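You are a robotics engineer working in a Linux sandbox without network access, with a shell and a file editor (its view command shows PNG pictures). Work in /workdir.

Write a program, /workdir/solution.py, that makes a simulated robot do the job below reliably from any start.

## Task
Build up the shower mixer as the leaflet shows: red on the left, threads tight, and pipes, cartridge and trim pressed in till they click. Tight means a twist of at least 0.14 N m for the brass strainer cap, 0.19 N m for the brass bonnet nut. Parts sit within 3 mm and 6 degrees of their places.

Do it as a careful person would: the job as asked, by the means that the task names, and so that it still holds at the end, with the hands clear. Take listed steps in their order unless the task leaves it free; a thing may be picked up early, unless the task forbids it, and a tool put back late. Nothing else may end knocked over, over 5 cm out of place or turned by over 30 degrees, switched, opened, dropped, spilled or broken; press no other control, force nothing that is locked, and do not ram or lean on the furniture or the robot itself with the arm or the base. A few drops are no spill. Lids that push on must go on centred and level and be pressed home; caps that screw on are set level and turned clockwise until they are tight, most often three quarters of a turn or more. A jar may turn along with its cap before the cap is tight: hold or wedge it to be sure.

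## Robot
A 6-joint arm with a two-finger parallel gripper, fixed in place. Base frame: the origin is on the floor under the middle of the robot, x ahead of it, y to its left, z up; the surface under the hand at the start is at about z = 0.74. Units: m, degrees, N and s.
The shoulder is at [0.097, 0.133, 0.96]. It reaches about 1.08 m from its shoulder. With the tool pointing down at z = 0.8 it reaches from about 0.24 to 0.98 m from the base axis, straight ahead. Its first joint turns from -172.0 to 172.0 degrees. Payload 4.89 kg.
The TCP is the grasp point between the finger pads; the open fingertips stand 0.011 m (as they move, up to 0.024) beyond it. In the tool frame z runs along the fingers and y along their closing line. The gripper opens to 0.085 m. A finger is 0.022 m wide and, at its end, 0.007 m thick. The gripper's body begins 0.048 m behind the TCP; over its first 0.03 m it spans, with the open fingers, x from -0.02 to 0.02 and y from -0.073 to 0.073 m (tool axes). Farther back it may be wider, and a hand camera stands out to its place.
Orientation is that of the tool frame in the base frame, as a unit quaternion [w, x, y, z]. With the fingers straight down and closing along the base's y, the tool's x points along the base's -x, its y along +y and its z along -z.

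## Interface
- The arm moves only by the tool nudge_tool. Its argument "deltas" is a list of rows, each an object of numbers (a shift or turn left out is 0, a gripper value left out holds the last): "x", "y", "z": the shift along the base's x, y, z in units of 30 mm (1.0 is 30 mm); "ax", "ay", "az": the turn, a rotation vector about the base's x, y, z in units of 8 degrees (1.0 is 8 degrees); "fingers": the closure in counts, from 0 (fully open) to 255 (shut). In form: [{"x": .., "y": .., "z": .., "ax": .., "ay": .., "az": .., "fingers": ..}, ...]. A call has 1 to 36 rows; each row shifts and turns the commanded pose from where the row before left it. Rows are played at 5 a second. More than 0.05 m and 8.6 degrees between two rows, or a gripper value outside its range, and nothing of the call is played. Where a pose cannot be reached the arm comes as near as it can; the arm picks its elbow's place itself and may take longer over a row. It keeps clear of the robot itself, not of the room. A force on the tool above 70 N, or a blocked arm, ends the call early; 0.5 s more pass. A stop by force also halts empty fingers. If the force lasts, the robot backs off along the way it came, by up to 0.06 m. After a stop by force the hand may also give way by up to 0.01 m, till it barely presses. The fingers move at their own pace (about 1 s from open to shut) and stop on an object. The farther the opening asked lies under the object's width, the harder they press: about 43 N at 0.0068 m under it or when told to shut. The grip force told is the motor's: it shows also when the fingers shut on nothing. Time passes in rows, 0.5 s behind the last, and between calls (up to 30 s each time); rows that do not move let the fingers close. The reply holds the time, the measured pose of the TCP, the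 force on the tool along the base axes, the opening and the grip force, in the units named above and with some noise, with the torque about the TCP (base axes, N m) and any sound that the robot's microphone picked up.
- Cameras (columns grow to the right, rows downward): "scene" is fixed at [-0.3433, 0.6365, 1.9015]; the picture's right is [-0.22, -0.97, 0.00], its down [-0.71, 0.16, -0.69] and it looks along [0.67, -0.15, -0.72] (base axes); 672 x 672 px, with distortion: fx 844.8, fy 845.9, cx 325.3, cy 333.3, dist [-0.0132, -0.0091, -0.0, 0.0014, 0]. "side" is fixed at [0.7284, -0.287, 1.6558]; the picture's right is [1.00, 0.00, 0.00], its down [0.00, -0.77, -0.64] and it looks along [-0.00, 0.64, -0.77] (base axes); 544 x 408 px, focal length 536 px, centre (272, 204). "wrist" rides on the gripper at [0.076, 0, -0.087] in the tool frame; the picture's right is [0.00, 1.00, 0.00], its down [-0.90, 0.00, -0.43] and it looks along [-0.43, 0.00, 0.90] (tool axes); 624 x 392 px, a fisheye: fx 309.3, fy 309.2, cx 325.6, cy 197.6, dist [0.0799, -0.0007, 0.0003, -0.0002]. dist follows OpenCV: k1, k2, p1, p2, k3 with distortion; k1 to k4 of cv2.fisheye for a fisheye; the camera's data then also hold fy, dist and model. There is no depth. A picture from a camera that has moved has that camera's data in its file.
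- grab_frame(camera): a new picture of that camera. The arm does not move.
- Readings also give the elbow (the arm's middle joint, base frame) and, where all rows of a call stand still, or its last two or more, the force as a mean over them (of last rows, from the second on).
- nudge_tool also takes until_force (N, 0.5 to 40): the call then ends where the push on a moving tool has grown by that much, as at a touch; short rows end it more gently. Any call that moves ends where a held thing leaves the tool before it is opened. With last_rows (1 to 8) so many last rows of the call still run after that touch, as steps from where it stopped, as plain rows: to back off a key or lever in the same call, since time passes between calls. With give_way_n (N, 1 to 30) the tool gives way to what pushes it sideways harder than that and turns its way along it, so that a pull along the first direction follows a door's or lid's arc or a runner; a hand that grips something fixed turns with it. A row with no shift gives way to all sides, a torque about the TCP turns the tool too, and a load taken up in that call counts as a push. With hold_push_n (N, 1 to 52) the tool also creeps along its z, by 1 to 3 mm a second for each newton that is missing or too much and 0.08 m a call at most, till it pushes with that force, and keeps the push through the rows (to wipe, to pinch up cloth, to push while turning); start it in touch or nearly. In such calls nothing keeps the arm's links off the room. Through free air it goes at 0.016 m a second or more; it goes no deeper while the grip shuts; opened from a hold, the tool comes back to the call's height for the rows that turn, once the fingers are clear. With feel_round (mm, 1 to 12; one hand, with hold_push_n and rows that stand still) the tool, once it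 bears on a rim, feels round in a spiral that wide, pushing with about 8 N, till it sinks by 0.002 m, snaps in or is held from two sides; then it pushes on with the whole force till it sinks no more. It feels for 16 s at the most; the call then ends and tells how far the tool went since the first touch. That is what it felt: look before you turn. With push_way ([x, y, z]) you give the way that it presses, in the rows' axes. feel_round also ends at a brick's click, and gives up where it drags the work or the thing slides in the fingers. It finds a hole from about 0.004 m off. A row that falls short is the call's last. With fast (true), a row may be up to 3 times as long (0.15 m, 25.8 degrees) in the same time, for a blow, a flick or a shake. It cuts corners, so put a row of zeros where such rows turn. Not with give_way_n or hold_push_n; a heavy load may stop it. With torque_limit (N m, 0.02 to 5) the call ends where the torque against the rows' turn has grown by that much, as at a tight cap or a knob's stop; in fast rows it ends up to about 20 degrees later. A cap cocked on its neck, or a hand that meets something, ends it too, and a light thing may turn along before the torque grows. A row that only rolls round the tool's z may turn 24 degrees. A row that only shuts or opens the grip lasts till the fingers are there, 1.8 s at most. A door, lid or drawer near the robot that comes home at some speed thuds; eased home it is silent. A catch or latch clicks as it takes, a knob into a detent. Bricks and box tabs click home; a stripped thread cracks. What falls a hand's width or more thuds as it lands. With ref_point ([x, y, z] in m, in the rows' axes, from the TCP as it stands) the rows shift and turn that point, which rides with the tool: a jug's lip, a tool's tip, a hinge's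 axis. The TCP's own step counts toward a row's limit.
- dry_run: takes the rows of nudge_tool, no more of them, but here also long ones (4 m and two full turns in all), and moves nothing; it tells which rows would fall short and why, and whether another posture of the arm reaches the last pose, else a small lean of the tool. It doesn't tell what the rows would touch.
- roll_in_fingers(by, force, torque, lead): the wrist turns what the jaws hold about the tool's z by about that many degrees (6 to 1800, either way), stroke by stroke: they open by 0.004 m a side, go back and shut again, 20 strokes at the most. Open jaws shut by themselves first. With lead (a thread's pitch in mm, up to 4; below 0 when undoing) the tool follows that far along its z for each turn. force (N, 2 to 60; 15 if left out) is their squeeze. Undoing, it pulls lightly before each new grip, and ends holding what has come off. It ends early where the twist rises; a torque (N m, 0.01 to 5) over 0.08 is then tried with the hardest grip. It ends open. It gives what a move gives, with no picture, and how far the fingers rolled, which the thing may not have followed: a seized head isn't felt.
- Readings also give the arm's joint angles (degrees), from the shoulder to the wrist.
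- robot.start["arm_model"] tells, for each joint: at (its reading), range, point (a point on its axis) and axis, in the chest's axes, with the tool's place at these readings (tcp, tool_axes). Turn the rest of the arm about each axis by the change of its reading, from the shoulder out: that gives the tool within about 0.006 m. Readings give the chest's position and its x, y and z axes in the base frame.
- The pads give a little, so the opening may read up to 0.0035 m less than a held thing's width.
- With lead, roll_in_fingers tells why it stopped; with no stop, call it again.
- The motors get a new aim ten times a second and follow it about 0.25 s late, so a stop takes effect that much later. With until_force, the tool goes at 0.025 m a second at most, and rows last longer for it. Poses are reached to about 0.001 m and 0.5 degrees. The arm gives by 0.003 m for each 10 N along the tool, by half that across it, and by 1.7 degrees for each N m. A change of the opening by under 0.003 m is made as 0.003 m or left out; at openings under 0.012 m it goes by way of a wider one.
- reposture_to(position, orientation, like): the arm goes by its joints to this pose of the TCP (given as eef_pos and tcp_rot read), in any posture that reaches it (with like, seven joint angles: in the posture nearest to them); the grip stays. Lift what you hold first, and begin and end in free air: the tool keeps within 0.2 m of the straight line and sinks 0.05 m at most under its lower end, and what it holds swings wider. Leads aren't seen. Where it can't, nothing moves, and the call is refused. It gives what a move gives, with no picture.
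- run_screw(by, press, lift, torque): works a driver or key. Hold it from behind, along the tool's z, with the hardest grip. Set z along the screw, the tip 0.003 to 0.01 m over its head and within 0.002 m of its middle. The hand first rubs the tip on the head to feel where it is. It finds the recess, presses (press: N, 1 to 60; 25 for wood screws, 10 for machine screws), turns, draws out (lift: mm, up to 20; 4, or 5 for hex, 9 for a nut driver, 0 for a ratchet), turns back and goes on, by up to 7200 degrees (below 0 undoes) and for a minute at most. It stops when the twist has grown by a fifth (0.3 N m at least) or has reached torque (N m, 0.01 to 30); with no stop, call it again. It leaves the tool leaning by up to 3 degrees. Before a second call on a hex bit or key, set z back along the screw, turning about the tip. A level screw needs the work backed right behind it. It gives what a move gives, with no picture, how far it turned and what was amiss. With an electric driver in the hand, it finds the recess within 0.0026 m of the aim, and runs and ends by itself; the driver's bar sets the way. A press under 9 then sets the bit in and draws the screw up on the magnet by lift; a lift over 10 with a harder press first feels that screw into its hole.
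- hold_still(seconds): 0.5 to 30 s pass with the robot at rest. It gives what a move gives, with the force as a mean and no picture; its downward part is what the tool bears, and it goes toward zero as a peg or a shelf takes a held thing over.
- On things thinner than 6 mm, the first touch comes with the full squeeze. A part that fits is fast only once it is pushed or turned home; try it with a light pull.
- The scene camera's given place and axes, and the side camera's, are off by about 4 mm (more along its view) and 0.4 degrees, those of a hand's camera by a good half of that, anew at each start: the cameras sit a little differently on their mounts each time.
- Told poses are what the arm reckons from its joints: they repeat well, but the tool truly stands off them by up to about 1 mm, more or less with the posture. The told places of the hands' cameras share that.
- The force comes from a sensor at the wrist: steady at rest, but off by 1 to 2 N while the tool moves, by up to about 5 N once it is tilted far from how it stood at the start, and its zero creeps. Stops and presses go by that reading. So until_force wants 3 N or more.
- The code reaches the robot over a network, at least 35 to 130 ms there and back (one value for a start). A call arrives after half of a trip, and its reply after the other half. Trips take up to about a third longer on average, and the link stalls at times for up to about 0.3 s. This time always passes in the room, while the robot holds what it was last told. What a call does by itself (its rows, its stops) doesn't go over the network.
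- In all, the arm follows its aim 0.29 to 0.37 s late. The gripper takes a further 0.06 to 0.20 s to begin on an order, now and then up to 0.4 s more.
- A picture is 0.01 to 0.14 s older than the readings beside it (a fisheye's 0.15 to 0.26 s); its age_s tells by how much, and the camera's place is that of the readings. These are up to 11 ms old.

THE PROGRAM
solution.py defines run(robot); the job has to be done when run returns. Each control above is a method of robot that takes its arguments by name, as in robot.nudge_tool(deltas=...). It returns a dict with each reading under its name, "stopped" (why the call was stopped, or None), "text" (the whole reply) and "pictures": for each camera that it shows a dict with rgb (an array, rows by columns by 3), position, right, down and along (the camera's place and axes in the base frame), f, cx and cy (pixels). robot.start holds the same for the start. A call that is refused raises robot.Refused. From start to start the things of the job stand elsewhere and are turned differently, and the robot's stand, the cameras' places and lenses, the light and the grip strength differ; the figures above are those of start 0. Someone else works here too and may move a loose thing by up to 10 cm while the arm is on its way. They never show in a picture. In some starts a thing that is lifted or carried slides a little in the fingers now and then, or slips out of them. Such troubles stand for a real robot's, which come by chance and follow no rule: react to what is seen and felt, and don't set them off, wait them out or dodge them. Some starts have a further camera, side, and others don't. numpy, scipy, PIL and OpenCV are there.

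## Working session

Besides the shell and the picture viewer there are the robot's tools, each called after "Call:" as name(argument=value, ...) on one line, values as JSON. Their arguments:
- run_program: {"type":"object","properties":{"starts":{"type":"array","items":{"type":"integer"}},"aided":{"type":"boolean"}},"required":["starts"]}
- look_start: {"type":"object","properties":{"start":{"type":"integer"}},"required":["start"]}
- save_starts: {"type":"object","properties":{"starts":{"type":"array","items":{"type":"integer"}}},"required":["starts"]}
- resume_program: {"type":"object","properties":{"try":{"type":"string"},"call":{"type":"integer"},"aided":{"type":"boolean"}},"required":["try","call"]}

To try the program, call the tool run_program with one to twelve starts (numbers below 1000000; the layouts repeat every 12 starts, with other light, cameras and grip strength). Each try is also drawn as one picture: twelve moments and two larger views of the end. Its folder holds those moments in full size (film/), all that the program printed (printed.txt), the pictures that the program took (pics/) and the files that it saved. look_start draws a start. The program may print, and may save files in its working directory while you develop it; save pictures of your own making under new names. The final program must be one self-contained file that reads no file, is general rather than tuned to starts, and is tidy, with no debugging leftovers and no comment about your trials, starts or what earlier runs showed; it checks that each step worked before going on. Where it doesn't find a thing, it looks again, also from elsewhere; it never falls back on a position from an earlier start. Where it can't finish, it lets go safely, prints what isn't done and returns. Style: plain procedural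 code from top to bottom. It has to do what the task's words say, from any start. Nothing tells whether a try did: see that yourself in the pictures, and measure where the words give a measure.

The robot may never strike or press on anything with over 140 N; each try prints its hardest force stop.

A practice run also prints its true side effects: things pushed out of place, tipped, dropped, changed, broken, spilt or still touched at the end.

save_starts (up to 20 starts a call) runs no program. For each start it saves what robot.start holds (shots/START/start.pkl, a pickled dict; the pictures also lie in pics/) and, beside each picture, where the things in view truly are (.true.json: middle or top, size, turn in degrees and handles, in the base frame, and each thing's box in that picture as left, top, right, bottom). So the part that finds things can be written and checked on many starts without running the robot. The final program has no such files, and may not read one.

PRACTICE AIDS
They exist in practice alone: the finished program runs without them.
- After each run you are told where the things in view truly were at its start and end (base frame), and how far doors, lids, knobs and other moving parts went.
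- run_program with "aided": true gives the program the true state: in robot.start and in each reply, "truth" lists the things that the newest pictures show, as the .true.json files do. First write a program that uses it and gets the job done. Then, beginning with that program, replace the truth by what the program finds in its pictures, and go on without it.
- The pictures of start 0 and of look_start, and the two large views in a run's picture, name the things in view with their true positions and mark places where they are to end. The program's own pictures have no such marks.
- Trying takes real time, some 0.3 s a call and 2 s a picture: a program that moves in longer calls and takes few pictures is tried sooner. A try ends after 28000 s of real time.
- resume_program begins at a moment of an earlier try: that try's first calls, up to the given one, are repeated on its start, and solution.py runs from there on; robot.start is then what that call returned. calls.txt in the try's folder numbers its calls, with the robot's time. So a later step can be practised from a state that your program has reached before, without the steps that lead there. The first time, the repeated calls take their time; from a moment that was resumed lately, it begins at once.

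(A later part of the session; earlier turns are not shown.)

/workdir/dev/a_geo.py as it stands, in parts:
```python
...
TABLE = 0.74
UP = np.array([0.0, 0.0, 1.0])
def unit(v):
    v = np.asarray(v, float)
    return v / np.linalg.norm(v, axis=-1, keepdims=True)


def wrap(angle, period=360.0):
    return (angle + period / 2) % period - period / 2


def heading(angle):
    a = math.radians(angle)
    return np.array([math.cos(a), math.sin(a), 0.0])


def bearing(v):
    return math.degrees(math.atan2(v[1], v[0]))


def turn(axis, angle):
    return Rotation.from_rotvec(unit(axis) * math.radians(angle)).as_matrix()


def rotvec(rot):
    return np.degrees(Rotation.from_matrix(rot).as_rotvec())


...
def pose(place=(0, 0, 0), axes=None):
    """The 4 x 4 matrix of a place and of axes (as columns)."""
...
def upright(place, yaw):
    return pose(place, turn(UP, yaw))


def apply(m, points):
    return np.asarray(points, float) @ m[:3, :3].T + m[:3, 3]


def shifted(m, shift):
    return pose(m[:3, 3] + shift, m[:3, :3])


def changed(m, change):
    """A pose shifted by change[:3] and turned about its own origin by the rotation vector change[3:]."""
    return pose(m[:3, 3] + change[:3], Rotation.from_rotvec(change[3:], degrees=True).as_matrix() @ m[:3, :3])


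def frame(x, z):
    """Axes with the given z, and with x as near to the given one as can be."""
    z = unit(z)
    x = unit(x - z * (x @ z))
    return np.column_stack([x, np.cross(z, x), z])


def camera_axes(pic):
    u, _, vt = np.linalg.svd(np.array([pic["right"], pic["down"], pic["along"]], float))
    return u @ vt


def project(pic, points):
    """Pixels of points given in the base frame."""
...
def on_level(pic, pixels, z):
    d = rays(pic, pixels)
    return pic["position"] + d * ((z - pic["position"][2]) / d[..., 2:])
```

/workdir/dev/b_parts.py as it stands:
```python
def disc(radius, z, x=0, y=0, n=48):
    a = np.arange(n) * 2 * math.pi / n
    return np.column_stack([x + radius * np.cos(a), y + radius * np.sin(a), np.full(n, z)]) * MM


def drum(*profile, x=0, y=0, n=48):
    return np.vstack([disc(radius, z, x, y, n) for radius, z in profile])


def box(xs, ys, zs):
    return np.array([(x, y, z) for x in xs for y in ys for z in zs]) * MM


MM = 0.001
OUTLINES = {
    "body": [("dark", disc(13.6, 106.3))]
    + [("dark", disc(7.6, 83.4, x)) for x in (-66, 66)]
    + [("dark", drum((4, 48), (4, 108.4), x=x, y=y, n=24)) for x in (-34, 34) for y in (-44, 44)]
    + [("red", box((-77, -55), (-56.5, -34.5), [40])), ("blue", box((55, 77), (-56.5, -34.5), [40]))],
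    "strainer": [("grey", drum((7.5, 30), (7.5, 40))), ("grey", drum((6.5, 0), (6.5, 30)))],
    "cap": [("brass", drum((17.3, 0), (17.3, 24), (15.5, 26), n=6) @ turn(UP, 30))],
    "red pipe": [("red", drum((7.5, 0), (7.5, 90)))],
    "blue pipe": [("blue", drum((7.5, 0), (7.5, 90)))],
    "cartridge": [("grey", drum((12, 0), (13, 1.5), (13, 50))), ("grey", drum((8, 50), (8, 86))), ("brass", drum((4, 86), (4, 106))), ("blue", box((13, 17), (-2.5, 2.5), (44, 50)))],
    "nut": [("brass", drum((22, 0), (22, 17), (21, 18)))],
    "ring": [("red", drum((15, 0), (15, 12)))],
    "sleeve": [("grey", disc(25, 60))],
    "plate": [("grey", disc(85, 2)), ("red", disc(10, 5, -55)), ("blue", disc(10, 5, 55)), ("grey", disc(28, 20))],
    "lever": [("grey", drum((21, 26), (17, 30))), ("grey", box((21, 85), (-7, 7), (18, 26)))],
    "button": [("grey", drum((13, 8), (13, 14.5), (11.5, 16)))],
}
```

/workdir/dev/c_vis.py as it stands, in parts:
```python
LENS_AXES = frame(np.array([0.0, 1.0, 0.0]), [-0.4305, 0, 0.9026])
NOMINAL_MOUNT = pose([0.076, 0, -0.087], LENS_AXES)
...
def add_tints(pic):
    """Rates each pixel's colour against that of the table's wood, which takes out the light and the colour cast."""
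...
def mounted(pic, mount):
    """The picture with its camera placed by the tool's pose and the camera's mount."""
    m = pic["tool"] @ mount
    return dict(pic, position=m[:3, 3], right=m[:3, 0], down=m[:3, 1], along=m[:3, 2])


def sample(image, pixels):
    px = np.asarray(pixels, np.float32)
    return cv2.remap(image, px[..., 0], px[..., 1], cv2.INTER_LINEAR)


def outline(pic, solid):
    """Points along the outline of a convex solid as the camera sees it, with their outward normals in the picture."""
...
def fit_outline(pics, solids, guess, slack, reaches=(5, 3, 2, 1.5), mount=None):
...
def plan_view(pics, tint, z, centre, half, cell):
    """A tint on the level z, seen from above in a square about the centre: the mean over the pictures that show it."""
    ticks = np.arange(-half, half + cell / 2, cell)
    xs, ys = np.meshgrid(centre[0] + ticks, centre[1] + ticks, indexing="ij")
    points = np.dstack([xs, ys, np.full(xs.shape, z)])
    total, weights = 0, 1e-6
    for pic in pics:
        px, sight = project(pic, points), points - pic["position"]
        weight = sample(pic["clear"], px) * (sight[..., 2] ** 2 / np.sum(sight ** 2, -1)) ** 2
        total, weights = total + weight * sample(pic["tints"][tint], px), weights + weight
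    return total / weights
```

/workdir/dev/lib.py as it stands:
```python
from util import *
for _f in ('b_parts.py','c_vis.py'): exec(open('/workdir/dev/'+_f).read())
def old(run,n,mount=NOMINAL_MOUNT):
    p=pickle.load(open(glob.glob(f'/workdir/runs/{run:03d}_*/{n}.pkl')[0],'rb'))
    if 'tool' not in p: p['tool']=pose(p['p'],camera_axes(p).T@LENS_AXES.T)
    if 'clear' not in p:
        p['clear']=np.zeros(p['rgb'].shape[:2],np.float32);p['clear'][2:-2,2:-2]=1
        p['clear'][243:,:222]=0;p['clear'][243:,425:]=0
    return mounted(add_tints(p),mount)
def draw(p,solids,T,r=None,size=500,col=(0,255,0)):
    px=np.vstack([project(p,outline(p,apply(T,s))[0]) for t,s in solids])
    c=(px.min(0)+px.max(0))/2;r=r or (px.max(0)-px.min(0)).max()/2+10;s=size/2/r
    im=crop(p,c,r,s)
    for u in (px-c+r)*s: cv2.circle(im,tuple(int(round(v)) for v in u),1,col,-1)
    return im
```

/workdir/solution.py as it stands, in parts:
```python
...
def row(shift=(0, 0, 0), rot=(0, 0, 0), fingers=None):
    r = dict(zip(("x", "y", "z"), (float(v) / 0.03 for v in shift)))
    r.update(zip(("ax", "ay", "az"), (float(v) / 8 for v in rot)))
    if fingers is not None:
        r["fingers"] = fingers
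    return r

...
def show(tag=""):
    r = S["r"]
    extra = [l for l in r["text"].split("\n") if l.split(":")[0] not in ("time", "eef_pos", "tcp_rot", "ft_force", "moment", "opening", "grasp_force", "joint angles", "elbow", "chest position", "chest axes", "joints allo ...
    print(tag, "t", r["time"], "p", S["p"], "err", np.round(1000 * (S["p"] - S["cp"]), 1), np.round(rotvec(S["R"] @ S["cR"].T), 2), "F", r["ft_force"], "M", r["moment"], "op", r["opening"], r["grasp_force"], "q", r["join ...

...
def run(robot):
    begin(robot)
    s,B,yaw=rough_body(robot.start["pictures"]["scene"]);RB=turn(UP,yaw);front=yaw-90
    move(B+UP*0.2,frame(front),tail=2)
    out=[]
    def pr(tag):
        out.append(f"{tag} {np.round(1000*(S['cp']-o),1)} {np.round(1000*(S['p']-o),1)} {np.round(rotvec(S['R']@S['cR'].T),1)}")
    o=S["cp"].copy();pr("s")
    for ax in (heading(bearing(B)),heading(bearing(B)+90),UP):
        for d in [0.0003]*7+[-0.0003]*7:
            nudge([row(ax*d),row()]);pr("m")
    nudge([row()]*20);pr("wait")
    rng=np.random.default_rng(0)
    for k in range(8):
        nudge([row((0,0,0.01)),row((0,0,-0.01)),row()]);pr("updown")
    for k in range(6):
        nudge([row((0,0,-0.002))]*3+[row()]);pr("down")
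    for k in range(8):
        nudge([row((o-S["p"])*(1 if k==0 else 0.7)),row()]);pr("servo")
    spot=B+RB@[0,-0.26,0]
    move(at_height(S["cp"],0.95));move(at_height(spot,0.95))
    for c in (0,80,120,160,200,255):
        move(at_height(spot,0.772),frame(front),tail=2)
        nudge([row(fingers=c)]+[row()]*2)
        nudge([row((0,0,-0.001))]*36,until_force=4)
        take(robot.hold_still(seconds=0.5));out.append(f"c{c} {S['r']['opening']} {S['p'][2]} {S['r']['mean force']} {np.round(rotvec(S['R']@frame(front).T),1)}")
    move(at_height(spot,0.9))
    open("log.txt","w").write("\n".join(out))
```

View /workdir/pics/t.png

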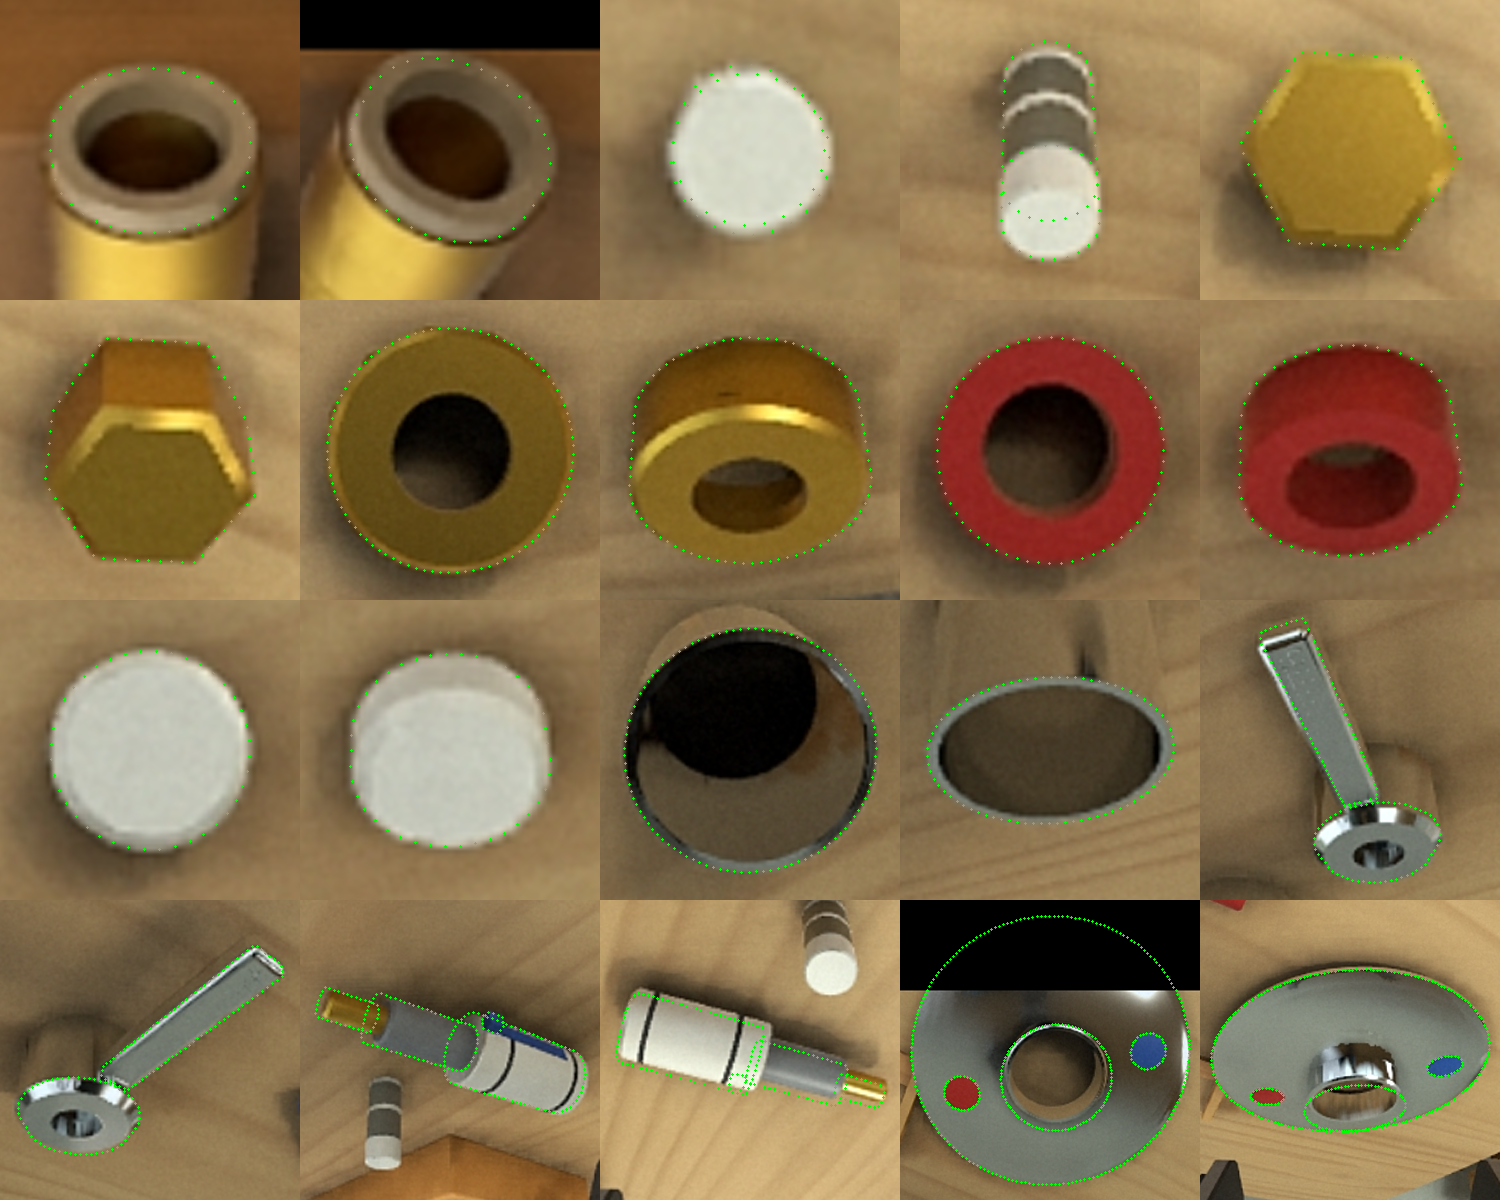

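```bash
cd /workdir/dev; cat > d_arm.py <<'EOF'


ARM = {}
FULL_OPEN = 0.0853
GIVE = 0.0003


def note(reply):
    w, x, y, z = reply["tcp_rot"]
    ARM.update(reply=reply, tool=pose(reply["eef_pos"], Rotation.from_quat([x, y, z, w]).as_matrix()))
    return reply


def connect(robot):
    """Takes the arm's measures from its model and notes where it stands."""
    model = robot.start["arm_model"]
    base, _, shoulder, elbow, wrist, hand, flange = np.array(model["point"], float)
    across = np.array(model["axis"][1])
    ARM.update(robot=robot, mount=NOMINAL_MOUNT, base=base + robot.start["chest position"],
               offset=(hand - base) @ across, link=abs((flange - hand) @ model["axis"][5]),
               stem=(model["tcp"] - hand) @ model["axis"][6], upper=np.linalg.norm(np.cross(elbow - shoulder, across)),
               fore=np.linalg.norm(np.cross(wrist - elbow, across)))
    note(robot.start)
    ARM["aim"] = ARM["tool"]


def wrist_of(place, z):
    """For a TCP and a tool axis: the wrist's two centres, and the tool's x when the last joint reads zero."""
    hand = place - ARM["stem"] * z
    out = hand - ARM["base"]
    across = heading(bearing(out) + math.degrees(math.acos(min(ARM["offset"] / math.hypot(*out[:2]), 1))))
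    link = unit(np.cross(z, across))
    return hand, hand - ARM["link"] * link - ARM["offset"] * across, -link


def spare_reach(tool):
    return ARM["upper"] + ARM["fore"] - 0.008 - np.linalg.norm(wrist_of(tool[:3, 3], tool[:3, 2])[1] - ARM["base"])


def roll_of(tool):
    zero = wrist_of(tool[:3, 3], tool[:3, 2])[2]
    return math.degrees(math.atan2(np.cross(zero, tool[:3, 0]) @ tool[:3, 2], zero @ tool[:3, 0]))


def rolled(place, z, roll):
    z = unit(z)
    return pose(place, frame(turn(z, roll) @ wrist_of(place, z)[2], z))


def within_reach(tool):
    while spare_reach(tool) < 0:
        tool = shifted(tool, -0.003 * heading(bearing(tool[:3, 3] - ARM["base"])))
    return tool


def apart(a, b):
    return np.linalg.norm(a[:3, 3] - b[:3, 3]), np.linalg.norm(rotvec(b[:3, :3] @ a[:3, :3].T))


def line(start, goal, step=0.045, turn_step=8.0):
    """The poses of a straight move."""
    change = np.r_[goal[:3, 3] - start[:3, 3], rotvec(goal[:3, :3] @ start[:3, :3].T)]
    distance, angle = apart(start, goal)
    n = max(1, math.ceil(distance / step), math.ceil(angle / turn_step))
    return [changed(start, change * k / n) for k in range(1, n + 1)]


def swing(start, goal):
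    """The poses of a straight move in which the last joint never passes its stop, and the arm never overreaches."""
    ends = [np.r_[m[:3, 3], m[:3, 2], roll_of(m)] for m in (start, goal)]
    n = 2 + int(abs(ends[1][6] - ends[0][6]) / 7.5 + apart(start, goal)[0] / 0.04)
    marks = [within_reach(rolled(v[:3], v[3:6], v[6])) for v in np.linspace(*ends, n)]
    return [m for a, b in zip([start] + marks[1:-1], marks[1:]) for m in line(a, b, 0.048, 8.4)]


def follow(path, opening=None, **options):
    """Plays the poses as rows. Tells whether they ran to their end."""
    for first in range(0, len(path), 36):
        rows = []
        for goal in path[first:first + 36]:
            shift, spin = goal[:3, 3] - ARM["aim"][:3, 3], rotvec(goal[:3, :3] @ ARM["aim"][:3, :3].T)
            rows.append(dict(zip(("x", "y", "z", "ax", "ay", "az"), np.r_[shift / 0.03, spin / 8].round(5).tolist())))
            if opening is not None:
                rows[-1]["fingers"] = float(np.clip(255 * (1 - opening / FULL_OPEN), 0, 255))
            ARM["aim"] = goal
        if note(ARM["robot"].nudge_tool(deltas=rows, **options))["stopped"]:
            ARM["aim"] = ARM["tool"]
            return False
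    return True


def move(goal, step=0.045, **options):
    return follow(line(ARM["aim"], goal, step) + [goal], **options)


def settle(goal, within=0.0004, tries=7):
    """Corrects what the joints leave over; they only answer to steps of about a millimetre."""
    for k in range(tries):
        distance, angle = apart(ARM["tool"], goal)
        if distance < within * (1 + 0.1 * k) and angle < 0.45:
            break
        miss = np.r_[goal[:3, 3] - ARM["tool"][:3, 3], rotvec(goal[:3, :3] @ ARM["tool"][:3, :3].T)]
        ARM["aim"] = changed(goal, -miss * (1 if distance > 0.001 or angle > 0.45 else 0.6))
        follow([shifted(goal, 0.002 * UP), goal, goal])


def set_fingers(opening):
    follow([ARM["aim"]] * 2, opening=opening)
    return ARM["reply"]["opening"]


def force():
    """The mean force on the tool at rest."""
    return np.array(note(ARM["robot"].hold_still(seconds=0.5))["mean force"])


def tip(opening):
    """How far the fingertips stand beyond the TCP."""
    return np.interp(opening, [0.018, 0.031, 0.045, 0.0585, 0.072, 0.0853], [24.3, 23.7, 21.9, 19.5, 16, 11.1]) * MM


def travel(goal, height, opening=None):
    """Up to the height, across, and down to the goal."""
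    start = ARM["aim"]
    over = [within_reach(shifted(m, UP * max(height - m[2, 3], 0))) for m in (start, goal)]
    path = swing(start, over[0]) + swing(*over) + swing(over[1], goal)
    return follow(path + [path[-1]] * 2, opening=opening)


def take_picture():
    pic = dict(ARM["robot"].grab_frame(camera="wrist")["pictures"]["wrist"])
    pic["tool"] = pose(ARM["tool"][:3, 3], camera_axes(pic).T @ LENS_AXES.T)
    pic = mounted(add_tints(pic), ARM["mount"])
    pic["opening"] = ARM["reply"]["opening"]
    pic["clear"] = clear_of_hand(pic, pic["opening"])
    return pic


def finger_solids(opening):
    half, end = opening / 2 / MM, tip(opening) / MM
    pad = box((-11, 11), (half, half + 7.5), (end - 38, end))
    knuckle = np.vstack([box((-14, 14), (half + 1, half + 13), [end - 33]), box((-19.5, 19.5), (half - 2, half + 27), [end - 48]),
                         box((-19.5, 19.5), (8, 40 + 0.8 * half), [-78])])
    return [solid * (1, side, 1) for solid in (pad, knuckle) for side in (1, -1)]


def clear_of_hand(pic, opening):
    """1 in the pixels that show the room, 0 in those that the hand covers."""
    clear = np.zeros(pic["rgb"].shape[:2], np.uint8)
    clear[3:-3, 3:-3] = 1
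    for solid in finger_solids(opening):
        cv2.fillPoly(clear, [project(pic, outline(pic, apply(pic["tool"], solid))[0]).round().astype(np.int32)], 0)
    return cv2.erode(clear, np.ones((3, 3), np.uint8)).astype(np.float32)
EOF
cat > devtail.py <<'EOF'


# ---------------------------------------------------------------- development only
import pickle as _pk, time as _tm, traceback as _tb, base64 as _b64
np.set_printoptions(precision=4, suppress=True, linewidth=220)
DEV = dict(n=0, truth=None, pics=0, t0=_tm.time())
_logf = open("log.txt", "w")
_STD = ("time", "eef_pos", "tcp_rot", "ft_force", "moment", "opening", "grasp_force", "joint angles", "elbow", "chest position", "chest axes", "joints allow a turn about the tool's z of", "mean force")
def log(*a):
    print(f"[{DEV['n']}]", *a, file=_logf, flush=True)
def mm(v): return np.round(1000 * np.asarray(v, float), 1).tolist()
class _Proxy:
    def __init__(self, robot):
        self._r = robot; self.start = robot.start; DEV["truth"] = robot.start.get("truth")
    def __getattr__(self, name):
        f = getattr(self._r, name)
        def call(**kw):
            r = f(**kw); DEV["n"] += 1
            if r.get("truth"): DEV["truth"] = r["truth"]
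            if "eef_pos" in r:
                o = {k: (len(v) if k == "deltas" else v) for k, v in kw.items()}
                ex = [l for l in r["text"].split("\n") if l.split(":")[0] not in _STD]
                p = np.array(r["eef_pos"]); B = DEV.get("body")
                if B is not None: p = apply(np.linalg.inv(B), p)
                F = np.array(r.get("mean force", r["ft_force"]))
                if B is not None: F = B[:3, :3].T @ F
                log("   .", name[:6], " ".join(f"{k}={v}" for k, v in o.items()).replace("deltas=", "n"), "t", r["time"], mm(p), "F", F.round(1).tolist(), "Mz", r["moment"][2], "op", mm(r["opening"]), r["grasp_force"], "q7", r["joint angles"][6], *ex)
            return r
        return call
_take_picture = take_picture
def take_picture():
    pic = _take_picture()
    keep = {k: v for k, v in pic.items() if k not in ("tints", "smooth", "clear", "rgb")}
    keep.update(truth=DEV["truth"], mount=ARM["mount"], png=cv2.imencode(".png", pic["rgb"])[1].tobytes())
    _pk.dump(keep, open(f"w{DEV['n']:04d}.pkl", "wb")); log("   pic", DEV["n"])
    return pic
_run = run
def run(robot):
    _run(_Proxy(robot))
    log("done, real s", round(_tm.time() - DEV["t0"]))
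EOF
cat > x1.py <<'EOF'


def rough_body(pic):
    add_tints(pic)
    brass = cv2.GaussianBlur(pic["tints"]["brass"], (0, 0), 15)
    c = on_level(pic, np.array(np.unravel_index(brass.argmax(), brass.shape)[::-1], float), TABLE + 0.07)
    G = [("brass", box(range(-110, 111, 10), [0], [60])), ("brass", box((-66, 0, 66), [0], [80])), ("red", box((-76, -68, -60), (-54, -37), [40])), ("blue", box((60, 68, 76), (-54, -37), [40]))]
    return search([pic], G, c, 0.04, 0.004, range(-180, 180, 2))

def search(P, G, c, half, cell, yaws):
    g = np.arange(-half, half + 1e-6, cell); xy = np.array([(c[0] + x, c[1] + y, TABLE) for x in g for y in g]); best = (0,)
    for y in yaws:
        s = sum(sample(p['tints'][t], project(p, xy[:, None] + q @ turn(UP, y).T)).mean(1) for t, q in G for p in P)
        if s.max() > best[0]: best = (s.max(), upright(xy[s.argmax()], y))
    return best[1]

def down(place, side): return pose(place, frame(heading(side), -UP))

def calibrate(robot):
    B = rough_body(dict(robot.start["pictures"]["scene"])); yaw = bearing(B[:3, 0]); P = []
    for a in (-120, -40, 40, 120):
        travel(down(B[:3, 3] + 0.16 * UP, yaw - 90 + a), 0.9); P.append(take_picture())
    G = [("red", box((-76, -68, -60), (-54, -37), [40])), ("blue", box((60, 68, 76), (-54, -37), [40])), ('dark', np.vstack([disc(5, 83, -66, n=8), disc(5, 83, 66, n=8), disc(11, 106, n=8)]))]
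    B = search(P, G, B[:3, 3], 0.03, 0.002, np.arange(yaw - 6, yaw + 6.1, 1))
    B, q, M = fit_outline(P, OUTLINES['body'], B, (5, 5, 0, 0, 0, 3), (8, 5, 3, 2, 1.5), NOMINAL_MOUNT)
    ARM["mount"] = M; DEV["body"] = B; log("body", B[:3, 3], bearing(B[:3, 0]), q, mm((M - NOMINAL_MOUNT)[:3, 3]))
    return B

HEIGHT = {"strainer": 40, "cap": 26, "nut": 18, "ring": 12, "sleeve": 60, "plate": 20, "lever": 30, "button": 16, "red pipe": 90, "blue pipe": 90, "cartridge": 106}
def true_poses(name):
    out = []
    for o in DEV["truth"]:
        if o["name"].endswith(name.split()[-1]) and (" " not in name or o["name"].startswith(name.split()[0])):
            R = turn(UP, o["yaw"])
            if name == "lever": R = turn(UP, o["yaw"] - 90)
            if o["tilt"] > 60: R = frame(heading(o["yaw"]), heading(o["yaw"] + 90))
            c = np.array([{"lever": 32, "cartridge": 2}.get(name, 0), 0, HEIGHT[name] / 2]) * MM
            T = pose(np.array(o["centre"]) - R @ c, R)
            if o["tilt"] < 3 and T[2, 3] < 0.742: T[2, 3] = TABLE
            out.append(T)
    return out

def tell(name):
    B = np.linalg.inv(DEV["body"])
    for o in DEV["truth"]:
        if o["name"].endswith(name.split()[-1]): log("TRUTH", o["name"], mm(apply(B, o["centre"])), "yaw", round(wrap(o["yaw"] - bearing(DEV["body"][:3, 0]))), "tilt", o["tilt"], o["foot_top_z"])

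def pick(name, T, side, width, low, along=0, pitch=0, slack=(3, 3, 0, 0, 0, 0)):
    """low: fingertip height over the table"""
    def grasp(T):
        c = apply(T, (0, 0, along)); R = frame(heading(side(T) if callable(side) else side), -UP); R = R @ turn([0, 1, 0], pitch)
        pts = finger_solids(width)[0] @ R.T; pts = pts[pts[:, 2].argsort()[:4]]
        mid = R @ (0, 0, tip(width) - 0.006)
        return pose(np.array([c[0] - mid[0], c[1] - mid[1], TABLE + low - pts[:, 2].min()]), R)
    G = grasp(T)
    travel(shifted(G, UP * 0.05), 0.95, opening=min(width + 0.014, FULL_OPEN))
    pic = take_picture()
    U, q, _ = fit_outline([pic], OUTLINES[name], T, slack); log("fit", name, mm((U - T)[:3, 3]), rotvec(U[:3, :3] @ T[:3, :3].T).round(1), round(q, 2))
    G = grasp(U); move(G, 0.015); settle(G)
    set_fingers(0.0); take_picture()
    grip = np.linalg.inv(ARM["tool"]) @ U; log("grip", mm(grip[:3, 3]))
    grip[1, 3] = 0
    return grip

def inhand(name, grip):
    pic = take_picture(); T = pic["tool"] @ grip
    U, q, _ = fit_outline([pic], OUTLINES[name], T, (2, 2, 2, 3, 3, 0)); g = np.linalg.inv(pic["tool"]) @ U
    log("inhand", name, mm((g - grip)[:3, 3]), rotvec(g[:3, :3] @ grip[:3, :3].T).round(1), round(q, 2)); tell(name)

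def part_now(grip): return mm(apply(np.linalg.inv(DEV["body"]) @ ARM["tool"] @ grip, (0, 0, 0)))

def hover(name, grip, T, height=0.95):
    G = T @ np.linalg.inv(grip); travel(G, height); settle(G); inhand(name, grip); return G

def lower(grip, depth, way=-UP, f=5):
    move(shifted(ARM["aim"], way * depth), 0.002, until_force=f); force(); log("lowered", part_now(grip))

def push(grip, f, n=10, **kw):
    follow([ARM["aim"]] * n, hold_push_n=f, **kw); log("pushed", f, part_now(grip))

def relax(way=-UP, tare=0):
    ARM["aim"] = ARM["tool"]
    for k in range(4):
        F = -(force() - tare) @ way
        if F < 2.5: break
        move(shifted(ARM["aim"], -way * F * GIVE * 0.8)); ARM["aim"] = ARM["tool"]

def leave(name, width, up=0.05):
    set_fingers(min(width + 0.012, FULL_OPEN)); move(shifted(ARM["aim"], UP * up), 0.015); take_picture(); tell(name)

def seat(B, x, z, grip, side):
    """upright part pose such that the camera is on `side`"""
    G = pose((0, 0, 0), frame(heading(side), -UP)) @ grip
    return pose(apply(B, (x * MM, 0, z * MM)), G[:3, :3])

def run(robot):
    connect(robot); B = calibrate(robot); front = bearing(B[:3, 0]) - 90
    for T, x in zip(true_poses("strainer"), (-66, 66)):
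        grip = pick("strainer", T, front, 0.015, 0.031)
        hover("strainer", grip, seat(B, x, 88, grip, front), 0.9)
        lower(grip, 0.034); leave("strainer", 0.015)
    for k, (T, x) in enumerate(zip(true_poses("cap"), (66, -66))):
        side = front + wrap(bearing(T[:3, 0]) - front - 30, 60)
        grip = pick("cap", T, side, 0.030, 0.012, slack=(3, 3, 0, 0, 0, 5))
        hover("cap", grip, seat(B, x, 100, grip, front + (120 if k else 0)), 0.9)
        lower(grip, 0.035); tell("cap"); push(grip, 8); tell("cap")
        if k == 0:
            relax()
            for j in range(3):
                note(robot.roll_in_fingers(by=360, force=20, torque=0.2, lead=2)); ARM["aim"] = ARM["tool"]; tell("cap")
                if "twist" in ARM["reply"]["text"] or "torque" in ARM["reply"]["text"]: break
        else:
            for j in range(9):
                ARM["aim"] = ARM["tool"]
                ok = follow(line(ARM["aim"], changed(ARM["aim"], np.array([0, 0, 0, 0, 0, -30.0]))), hold_push_n=6, torque_limit=0.25); log(part_now(grip)); tell("cap")
                if not ok: break
            relax()
        leave("cap", 0.034)
    move(shifted(ARM["aim"], UP * 0.05))
EOF
python3 - <<'EOF'
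s=open('b_parts.py').read()
s=s.replace('box((-77, -55), (-56.5, -34.5), [40])','box((-79, -57), (-57, -35), [39.7])').replace('box((55, 77), (-56.5, -34.5), [40])','box((57, 79), (-57, -35), [39.7])')
s=s.replace('[("grey", drum((7.5, 30), (7.5, 40))), ("grey", drum((6.5, 0), (6.5, 30)))]','[("white", drum((7.5, 30), (7.5, 40))), ("grey", drum((7.3, 0), (7.5, 40)))]')
s=s.replace('drum((17.3, 0), (17.3, 24), (15.5, 26), n=6)','drum((17.4, 0), (17.4, 23.5), (15, 26), n=6)')
s=s.replace('drum((22, 0), (22, 17), (21, 18))','drum((21.7, 0), (21.7, 16.5), (20.2, 18))').replace('drum((13, 8), (13, 14.5)','drum((13, 7), (13, 14.5)')
s=s.replace('[("grey", drum((12, 0), (13, 1.5), (13, 50))), ("grey", drum((8, 50), (8, 86))), ("brass", drum((4, 86), (4, 106))), ("blue", box((13, 17), (-2.5, 2.5), (44, 50)))]','[("white", drum((12, 0), (13.4, 1.5), (13.4, 50))), ("grey", drum((8.5, 50), (8.5, 87))), ("brass", drum((4.7, 87), (4.7, 106))), ("blue", box((13, 17.5), (-2.4, 2.4), (45, 50)))]')
s=s.replace('[("grey", disc(85, 2)), ("red", disc(10, 5, -55)), ("blue", disc(10, 5, 55)), ("grey", disc(28, 20))]','[("grey", disc(85, 2)), ("red", disc(11, 5, -57)), ("blue", disc(11, 5, 57))]')
s=s.replace('drum((21, 26), (17, 30))), ("grey", box((21, 85), (-7, 7), (18, 26)))','drum((21, 25), (17.5, 30))), ("grey", box((21, 85), (-5.5, 5.5), (19, 23)))')
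open('b_parts.py','w').write(s)
s=open('lib.py').read()
s=s.replace("('b_parts.py','c_vis.py')","('b_parts.py','c_vis.py','d_arm.py')")
s+='''
def rundir(run): return glob.glob(f'/workdir/runs/{run:03d}_*')[0]
def wp(run,n):
    p=pickle.load(open(f'{rundir(run)}/w{n:04d}.pkl','rb'))
    p['rgb']=cv2.imdecode(np.frombuffer(p.pop('png'),np.uint8),1)
    add_tints(p);p['clear']=clear_of_hand(p,p['opening']);return p
def wps(run): return sorted(int(f[-8:-4]) for f in glob.glob(rundir(run)+'/w*.pkl'))
'''
open('lib.py','w').write(s)
EOF
cat a_geo.py b_parts.py c_vis.py d_arm.py x1.py devtail.py > ../solution.py
```

```text
(no output)
```

Call:
run_program(starts=[1], aided=true)

```text
start 1: the program ran to its end; ended at 266 s after 119 calls; force stops 0; side effects: none; picture: runs/007_start1/film.png
truly, at the start (base frame, m): inlet strainer middle [0.511, 0.608, 0.76], turned 45.0 degrees; inlet strainer middle [0.476, 0.376, 0.76], turned 93.0 degrees; red limit ring middle [0.808, 0.48, 0.746], turned 100.0 degrees; chrome sleeve middle [0.828, 0.171, 0.77], turned 147.0 degrees; red supply pipe middle [0.379, 0.691, 0.748], turned -115.0 degrees; brass strainer cap middle [0.636, 0.514, 0.753], turned 119.0 degrees; blue supply pipe middle [0.794, 0.35, 0.748], turned -171.0 degrees; brass strainer cap middle [0.404, 0.462, 0.753], turned 153.0 degrees; valve cartridge middle [0.312, 0.632, 0.753], turned -100.0 degrees; brass bonnet nut middle [0.614, 0.265, 0.749], turned 139.0 degrees; chrome trim plate middle [0.402, 0.778, 0.763], turned 53.0 degrees; shower lever middle [0.872, 0.398, 0.755], turned -116.0 degrees; white lever button middle [0.683, 0.485, 0.748], turned -59.0 degrees
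truly, at the end (base frame, m): inlet strainer middle [0.49, 0.513, 0.812], turned 45.0 degrees; inlet strainer middle [0.584, 0.42, 0.812], turned 91.0 degrees; red limit ring middle [0.808, 0.48, 0.746], turned 100.0 degrees; chrome sleeve middle [0.828, 0.171, 0.77], turned 147.0 degrees; red supply pipe middle [0.379, 0.691, 0.748], turned -115.0 degrees; brass strainer cap middle [0.584, 0.42, 0.825], turned 142.0 degrees; blue supply pipe middle [0.794, 0.35, 0.748], turned -171.0 degrees; brass strainer cap middle [0.491, 0.513, 0.829], turned -15.0 degrees; valve cartridge middle [0.312, 0.632, 0.753], turned -100.0 degrees; brass bonnet nut middle [0.614, 0.265, 0.749], turned 139.0 degrees; chrome trim plate middle [0.402, 0.778, 0.763], turned 53.0 degrees; shower lever middle [0.872, 0.398, 0.755], turned -116.0 degrees; white lever button middle [0.683, 0.485, 0.748], turned -59.0 degrees; leaflet middle [0.766, 0.73, 0.873], turned -47.0 degrees; trim plate rest middle [0.407, 0.822, 0.746], turned -25.0 degrees
```

```bash
cd /workdir; grep -v -E "pic|nudge_ n[0-9]+ t.*q7 [-0-9.]+$" runs/007_start1/log.txt | cut -c1-420
```

```text
[8] body [0.5376 0.4668 0.74  ] -45.0105183378228 0.7785087719298246 [-0.6, 1.6, -0.1]
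[10] fit strainer [0.0, 0.1, 0.0] [0. 0. 0.] 0.9
[18] grip [-0.3, -0.5, 55.3]
[27] inhand strainer [-0.2, -0.5, -0.8] [ 0.6 -0.7  0. ] 0.63
[27] TRUTH inlet strainer [-66.3, -1.0, 108.0] yaw 90 tilt 1 [0.827, 0.868]
[27] TRUTH inlet strainer [20.7, -107.8, 20.0] yaw 138 tilt 0 [0.74, 0.78]
[28]    . nudge_ n19 until_force=5 t 48.9 [-66.4, -0.5, 109.3] F [0.5, -0.8, -0.1] Mz -0.01 op 15.3 60.5 q7 -6.5
[29]    . hold_s seconds=0.5 t 50.0 [-66.4, -0.5, 109.4] F [0.4, -0.5, 0.0] Mz -0.01 op 15.3 60.7 q7 -6.5
[29] lowered [-66.2, -0.3, 54.1]
[32] TRUTH inlet strainer [-66.3, -1.0, 72.0] yaw 90 tilt 0 [0.792, 0.832]
[32] TRUTH inlet strainer [20.7, -107.8, 20.0] yaw 138 tilt 0 [0.74, 0.78]
[34] fit strainer [0.4, 0.4, 0.0] [0. 0. 0.] 0.92
[42] grip [0.2, 0.1, 55.6]
[48] inhand strainer [-0.1, 0.1, -1.0] [-0.3 -0.8 -0. ] 0.65
[48] TRUTH inlet strainer [-66.3, -1.0, 72.0] yaw 90 tilt 0 [0.792, 0.832]
[48] TRUTH inlet strainer [65.9, -0.3, 108.0] yaw 139 tilt 1 [0.828, 0.868]
[49]    . nudge_ n19 until_force=5 t 78.5 [66.1, -0.0, 109.0] F [0.3, -0.4, 0.3] Mz 0.0 op 14.7 61.4 q7 -18.0
[50]    . hold_s seconds=0.5 t 79.6 [66.1, -0.0, 109.1] F [0.3, -0.4, 0.3] Mz 0.0 op 14.7 60.8 q7 -18.0
[50] lowered [65.9, -0.4, 53.5]
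[53] TRUTH inlet strainer [-66.3, -1.0, 72.0] yaw 90 tilt 0 [0.792, 0.832]
[53] TRUTH inlet strainer [65.9, -0.3, 72.0] yaw 136 tilt 0 [0.792, 0.832]
[55] fit cap [0.4, 0.6, 0.0] [0.  0.  0.4] 0.65
[61] grip [0.2, 0.1, 35.5]
[63] inhand cap [0.2, -0.2, -1.2] [ 0.2  1.  -0. ] 0.52
[63] TRUTH brass strainer cap [66.6, -1.0, 113.0] yaw -180 tilt 0 [0.84, 0.866]
[63] TRUTH brass strainer cap [-91.0, -97.9, 13.0] yaw -162 tilt 0 [0.74, 0.766]
[64]    . nudge_ n19 until_force=5 t 100.4 [65.9, 0.5, 112.2] F [-0.4, 0.7, 0.3] Mz 0.01 op 32.7 60.8 q7 -17.6 stopped in row 14: the force on the tool changed by as much as was asked; the commanded pose now lies on the row's line, as far along as the tool got
[65]    . hold_s seconds=0.5 t 101.5 [65.9, 0.5, 112.2] F [-0.3, 0.4, 0.2] Mz 0.01 op 32.7 60.7 q7 -17.6
[65] lowered [65.9, 0.3, 76.7]
[65] TRUTH brass strainer cap [65.9, -0.3, 90.0] yaw -180 tilt 0 [0.817, 0.843]
[65] TRUTH brass strainer cap [-91.0, -97.9, 13.0] yaw -162 tilt 0 [0.74, 0.766]
[66]    . nudge_ n10 hold_push_n=8 t 104.2 [65.9, 0.5, 112.2] F [-0.8, -1.7, 7.3] Mz 0.01 op 32.7 60.3 q7 -17.6
[66] pushed 8 [65.9, 0.3, 76.7]
[66] TRUTH brass strainer cap [65.9, -0.3, 90.0] yaw -180 tilt 0 [0.817, 0.843]
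[66] TRUTH brass strainer cap [-91.0, -97.9, 13.0] yaw -162 tilt 0 [0.74, 0.766]
[67]    . hold_s seconds=0.5 t 105.2 [65.9, 0.5, 112.2] F [-0.9, -2.1, 8.7] Mz 0.0 op 32.7 60.7 q7 -17.6
[69]    . hold_s seconds=0.5 t 107.4 [65.9, 0.5, 112.2] F [-0.5, -0.6, 2.7] Mz 0.0 op 32.7 60.5 q7 -17.6
[71]    . hold_s seconds=0.5 t 109.5 [65.9, 0.5, 112.2] F [-0.5, -0.6, 2.7] Mz 0.0 op 32.7 61.0 q7 -17.6
[73]    . hold_s seconds=0.5 t 111.6 [65.9, 0.5, 112.2] F [-0.2, -0.0, 0.1] Mz 0.0 op 32.7 60.5 q7 -17.6
[74]    . roll_i by=360 force=20 torque=0.2 lead=2 t 141.6 [66.0, 0.0, 111.4] F [0.3, 0.0, 0.4] Mz -0.01 op 48.0 0.0 q7 -18.1 fingers rolled: 360.0 strokes: 4
[74] TRUTH brass strainer cap [65.9, -0.3, 88.0] yaw -180 tilt 0 [0.815, 0.841]
[74] TRUTH brass strainer cap [-91.0, -97.9, 13.0] yaw -162 tilt 0 [0.74, 0.766]
[75]    . roll_i by=360 force=20 torque=0.2 lead=2 t 172.1 [66.1, -0.4, 110.6] F [-0.3, -0.3, 0.3] Mz -0.02 op 48.0 0.0 q7 -18.2 fingers rolled: 360.0 strokes: 4
[75] TRUTH brass strainer cap [65.9, -0.3, 87.0] yaw -180 tilt 0 [0.814, 0.84]
[75] TRUTH brass strainer cap [-91.0, -97.9, 13.0] yaw -162 tilt 0 [0.74, 0.766]
[76]    . roll_i by=360 force=20 torque=0.2 lead=2 t 202.5 [66.1, -0.2, 109.7] F [0.1, -0.5, -0.1] Mz -0.01 op 48.0 0.1 q7 94.4 fingers rolled: 297.0 strokes: 4 stopped: the twist at the wrist rose to the torque asked for
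[76] TRUTH brass strainer cap [65.9, -0.3, 85.0] yaw -173 tilt 0 [0.812, 0.838]
[76] TRUTH brass strainer cap [-91.0, -97.9, 13.0] yaw -162 tilt 0 [0.74, 0.766]
[79] TRUTH brass strainer cap [65.9, -0.3, 85.0] yaw -173 tilt 0 [0.812, 0.838]
[79] TRUTH brass strainer cap [-91.0, -97.9, 13.0] yaw -162 tilt 0 [0.74, 0.766]
[81] fit cap [0.4, 0.9, 0.0] [ 0.   0.  -0.3] 0.72
[90] grip [0.6, -0.2, 36.2]
[98] inhand cap [0.3, -0.0, -1.0] [0.1 1.3 0. ] 0.4
[98] TRUTH brass strainer cap [65.9, -0.3, 85.0] yaw -173 tilt 0 [0.812, 0.838]
[98] TRUTH brass strainer cap [-64.9, 0.4, 113.0] yaw -60 tilt 0 [0.84, 0.866]
[99]    . nudge_ n19 until_force=5 t 239.1 [-66.2, 0.2, 118.0] F [-0.0, 0.6, 0.7] Mz -0.01 op 32.7 60.4 q7 -126.4 stopped in row 13: the force on the tool changed by as much as was asked; the commanded pose now lies on the row's line, as far along as the tool got
[100]    . hold_s seconds=0.5 t 240.2 [-66.2, 0.2, 118.0] F [-0.1, 0.2, 0.6] Mz 0.0 op 32.7 60.7 q7 -126.4
[100] lowered [-65.8, 0.3, 81.8]
[100] TRUTH brass strainer cap [65.9, -0.3, 85.0] yaw -173 tilt 0 [0.812, 0.838]
[100] TRUTH brass strainer cap [-64.9, 0.4, 95.0] yaw -60 tilt 0 [0.822, 0.848]
[101]    . nudge_ n10 hold_push_n=8 t 242.9 [-66.2, 0.2, 118.0] F [-0.1, -1.4, 6.8] Mz 0.01 op 32.7 60.7 q7 -126.5
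[101] pushed 8 [-65.8, 0.4, 81.8]
[101] TRUTH brass strainer cap [65.9, -0.3, 85.0] yaw -173 tilt 0 [0.812, 0.838]
[101] TRUTH brass strainer cap [-64.9, 0.4, 95.0] yaw -60 tilt 0 [0.822, 0.848]
[102]    . nudge_ n4 hold_push_n=6 torque_limit=0.25 t 244.3 [-67.1, -0.1, 112.9] F [-0.1, -0.5, -0.3] Mz 0.01 op 32.7 60.5 q7 -96.3
[102] [-66.6, -0.2, 76.7]
[102] TRUTH brass strainer cap [65.9, -0.3, 85.0] yaw -173 tilt 0 [0.812, 0.838]
[102] TRUTH brass strainer cap [-65.6, -0.3, 90.0] yaw -91 tilt 0 [0.817, 0.843]
[103]    . nudge_ n4 hold_push_n=6 torque_limit=0.25 t 245.8 [-66.9, 0.3, 112.8] F [-0.7, 1.8, 5.5] Mz 0.02 op 32.7 61.0 q7 -66.4
[103] [-66.5, 0.1, 76.6]
[103] TRUTH brass strainer cap [65.9, -0.3, 85.0] yaw -173 tilt 0 [0.812, 0.838]
[103] TRUTH brass strainer cap [-65.6, -0.3, 89.0] yaw -120 tilt 0 [0.816, 0.842]
[104]    . nudge_ n4 hold_push_n=6 torque_limit=0.25 t 247.3 [-66.7, 0.7, 112.6] F [-1.9, 0.9, 5.9] Mz 0.02 op 32.7 60.7 q7 -36.4
[104] [-66.4, 0.3, 76.4]
[104] TRUTH brass strainer cap [65.9, -0.3, 85.0] yaw -173 tilt 0 [0.812, 0.838]
[104] TRUTH brass strainer cap [-65.6, -0.3, 89.0] yaw -150 tilt 0 [0.816, 0.842]
[105]    . nudge_ n4 hold_push_n=6 torque_limit=0.25 t 248.7 [-66.2, 0.9, 112.4] F [0.7, 1.1, 5.4] Mz 0.02 op 32.7 60.9 q7 -6.3
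[105] [-66.2, 0.4, 76.2]
[105] TRUTH brass strainer cap [65.9, -0.3, 85.0] yaw -173 tilt 0 [0.812, 0.838]
[105] TRUTH brass strainer cap [-65.6, -0.3, 89.0] yaw 179 tilt 0 [0.816, 0.842]
[106]    . nudge_ n4 hold_push_n=6 torque_limit=0.25 t 250.2 [-65.6, 0.7, 112.5] F [0.5, -0.8, 5.3] Mz 0.02 op 32.7 60.5 q7 23.8
[106] [-65.8, 0.3, 76.3]
[106] TRUTH brass strainer cap [65.9, -0.3, 85.0] yaw -173 tilt 0 [0.812, 0.838]
[106] TRUTH brass strainer cap [-65.6, -0.3, 89.0] yaw 149 tilt 0 [0.816, 0.842]
[107]    . nudge_ n4 hold_push_n=6 torque_limit=0.25 t 251.6 [-65.3, 0.2, 112.4] F [1.7, -0.8, 5.9] Mz 0.02 op 32.7 60.7 q7 53.9
[107] [-65.7, 0.1, 76.2]
[107] TRUTH brass strainer cap [65.9, -0.3, 85.0] yaw -173 tilt 0 [0.812, 0.838]
[107] TRUTH brass strainer cap [-65.6, -0.3, 89.0] yaw 119 tilt 0 [0.816, 0.842]
[108]    . nudge_ n4 hold_push_n=6 torque_limit=0.25 t 253.1 [-65.1, -0.3, 112.2] F [0.8, -0.9, 6.2] Mz 0.02 op 32.7 60.7 q7 83.6
[108] [-65.6, -0.2, 76.0]
[108] TRUTH brass strainer cap [65.9, -0.3, 85.0] yaw -173 tilt 0 [0.812, 0.838]
[108] TRUTH brass strainer cap [-65.6, -0.3, 89.0] yaw 90 tilt 0 [0.816, 0.842]
[109]    . nudge_ n4 hold_push_n=6 torque_limit=0.25 t 254.6 [-65.2, -0.7, 112.0] F [2.7, -2.8, 4.5] Mz 0.03 op 32.7 60.6 q7 113.8
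[109] [-65.6, -0.4, 75.8]
[109] TRUTH brass strainer cap [65.9, -0.3, 85.0] yaw -173 tilt 0 [0.812, 0.838]
[109] TRUTH brass strainer cap [-65.6, -0.3, 89.0] yaw 59 tilt 0 [0.816, 0.842]
[110]    . nudge_ n4 hold_push_n=6 torque_limit=0.25 t 256.0 [-65.7, -0.9, 111.9] F [2.3, -3.9, 6.9] Mz 0.02 op 32.7 61.1 q7 143.6
[110] [-65.9, -0.5, 75.7]
[110] TRUTH brass strainer cap [65.9, -0.3, 85.0] yaw -173 tilt 0 [0.812, 0.838]
[110] TRUTH brass strainer cap [-65.6, -0.3, 89.0] yaw 30 tilt 0 [0.816, 0.842]
[111]    . hold_s seconds=0.5 t 257.1 [-65.7, -0.9, 111.9] F [2.4, -3.9, 7.2] Mz 0.02 op 32.7 60.4 q7 143.6
[113]    . hold_s seconds=0.5 t 259.2 [-65.7, -0.9, 111.9] F [0.7, -4.0, 3.5] Mz 0.0 op 32.7 60.5 q7 143.6
[115]    . hold_s seconds=0.5 t 261.4 [-65.7, -0.9, 111.9] F [0.7, -3.5, 1.5] Mz -0.01 op 32.7 60.7 q7 143.6
[118] TRUTH brass strainer cap [65.9, -0.3, 85.0] yaw -173 tilt 0 [0.812, 0.838]
[118] TRUTH brass strainer cap [-65.6, -0.3, 89.0] yaw 30 tilt 0 [0.816, 0.842]
[119] done, real s 271
```

```bash
cd /workdir/dev
python3 - <<'EOF'
s=open('b_parts.py').read()
s=s.replace('106.3','105').replace('83.4','82.1').replace('(4, 48), (4, 108.4)','(4, 46), (4, 107.1)').replace('[39.7]','[38.4]')
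open('b_parts.py','w').write(s)
s=open('x1.py').read()
open('xh.py','w').write(s[:s.index('def run(robot)')])
EOF
cat > state.py <<'EOF'
from lib import *
import sys
P=[wp(7,n) for n in (2,4,6,8)]
B,q,M=fit_outline(P,OUTLINES['body'],upright((0.5376,0.4668,0.74),-45),(5,5,0,0,0,3),(8,5,3,2,1.5),NOMINAL_MOUNT)
print(B[:3,3],q,1000*(M-NOMINAL_MOUNT)[:3,3],file=sys.stderr)
print(f'\ndef restore():\n    ARM["mount"]=np.array({M.tolist()});DEV["body"]=np.array({B.tolist()});return DEV["body"]\n')
EOF
python3 state.py > xs.py
cat > x2.py <<'EOF'

def spin(a, step=8, **kw):
    n = math.ceil(abs(a) / step); A = ARM["aim"]
    return follow([A @ pose(axes=turn(UP, a * (k + 1) / n)) for k in range(n)], **kw)

def run(robot):
    connect(robot); B = restore(); front = bearing(B[:3, 0]) - 90; force()
    c = apply(B, (-0.066, 0, 0.1115))
    travel(rolled(c + 0.05 * UP, -UP, -165), 0.9, opening=0.045); move(rolled(c, -UP, -165)); settle(ARM["aim"])
    for j in range(2):
        set_fingers(0); spin(330, 23, hold_push_n=5, torque_limit=0.1); tell("cap"); ARM["aim"] = ARM["tool"]
        set_fingers(0.044); spin(-165 - roll_of(ARM["aim"]), 23)
    set_fingers(0)
    for j in range(22):
        spin(8 if j < 16 else 15); M = ARM["reply"]["moment"][2]
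        if abs(M) > 0.45: break
    tell("cap"); leave("cap", 0.034)
    for name, s in (("red pipe", -1), ("blue pipe", 1)):
        T = true_poses(name)[0]; T[2, 3] = TABLE + 0.0075
        side = bearing(T[:3, 2])
        if abs(roll_of(down(T[:3, 3], side))) > 120: T = T @ pose((0, 0, 0.09), turn([1, 0, 0], 180))
        grip = pick(name, T, lambda T: bearing(T[:3, 2]), 0.015, 0.002, along=0.032, slack=(3, 3, 0, 0, 0, 3))
        way = -s * B[:3, 0]
        G = pose((0, 0, 0), frame(way, -UP)) @ grip
        U = pose(apply(B, (s * (0.133 + 0.09), 0, 0.056)), G[:3, :3])
        hover(name, grip, U, 0.92)
        lower(grip, 0.04, way); tell(name)
        for f in (12, 22, 32, 45):
            push(grip, f, 8, push_way=way.tolist()); tell(name)
            if "click" in ARM["reply"]["text"]: break
        take_picture(); relax(way); leave(name, 0.015)
    T = true_poses("cartridge")[0]
    grip = pick("cartridge", T, lambda T: bearing(-T[:3, 2]), 0.017, 0.002, along=0.069, pitch=40, slack=(3, 3, 1, 1, 1, 3))
    move(shifted(ARM["aim"], UP * 0.10), 0.02); inhand("cartridge", grip)
    spot = apply(B, (-0.1, -0.2, 0.004))
    G = pose(axes=frame(heading(front + 60), -UP)) @ pose(axes=turn([0, 1, 0], -50)) @ grip
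    log("axis", G[:3, 2])
    U = pose(spot, frame(G[:3, 0], UP))
    hover("cartridge", grip, U, 0.92)
    lower(grip, 0.01); leave("cartridge", 0.02, 0.08)
EOF
cat a_geo.py b_parts.py c_vis.py d_arm.py xh.py xs.py x2.py devtail.py > ../solution.py
cat > lg.sh <<'EOF'
#!/bin/bash
grep -v -E "pic [0-9]|nudge_ n[0-9]+ t.*q7 [-0-9.]+$|hold_s" $(ls -d /workdir/runs/$(printf %03d $1)_*)/log.txt | sed -e 's/: the force on the tool changed by as much as was asked//; s/; the commanded pose now lies on the row.s line, as far along as the tool got//; s/   \. nudge_//' | cut -c1-${2:-330}
EOF
chmod +x lg.sh
```

```text
[0.5376 0.4668 0.74  ] 0.775346462436178 [-0.6363  1.6098  1.2425]
```

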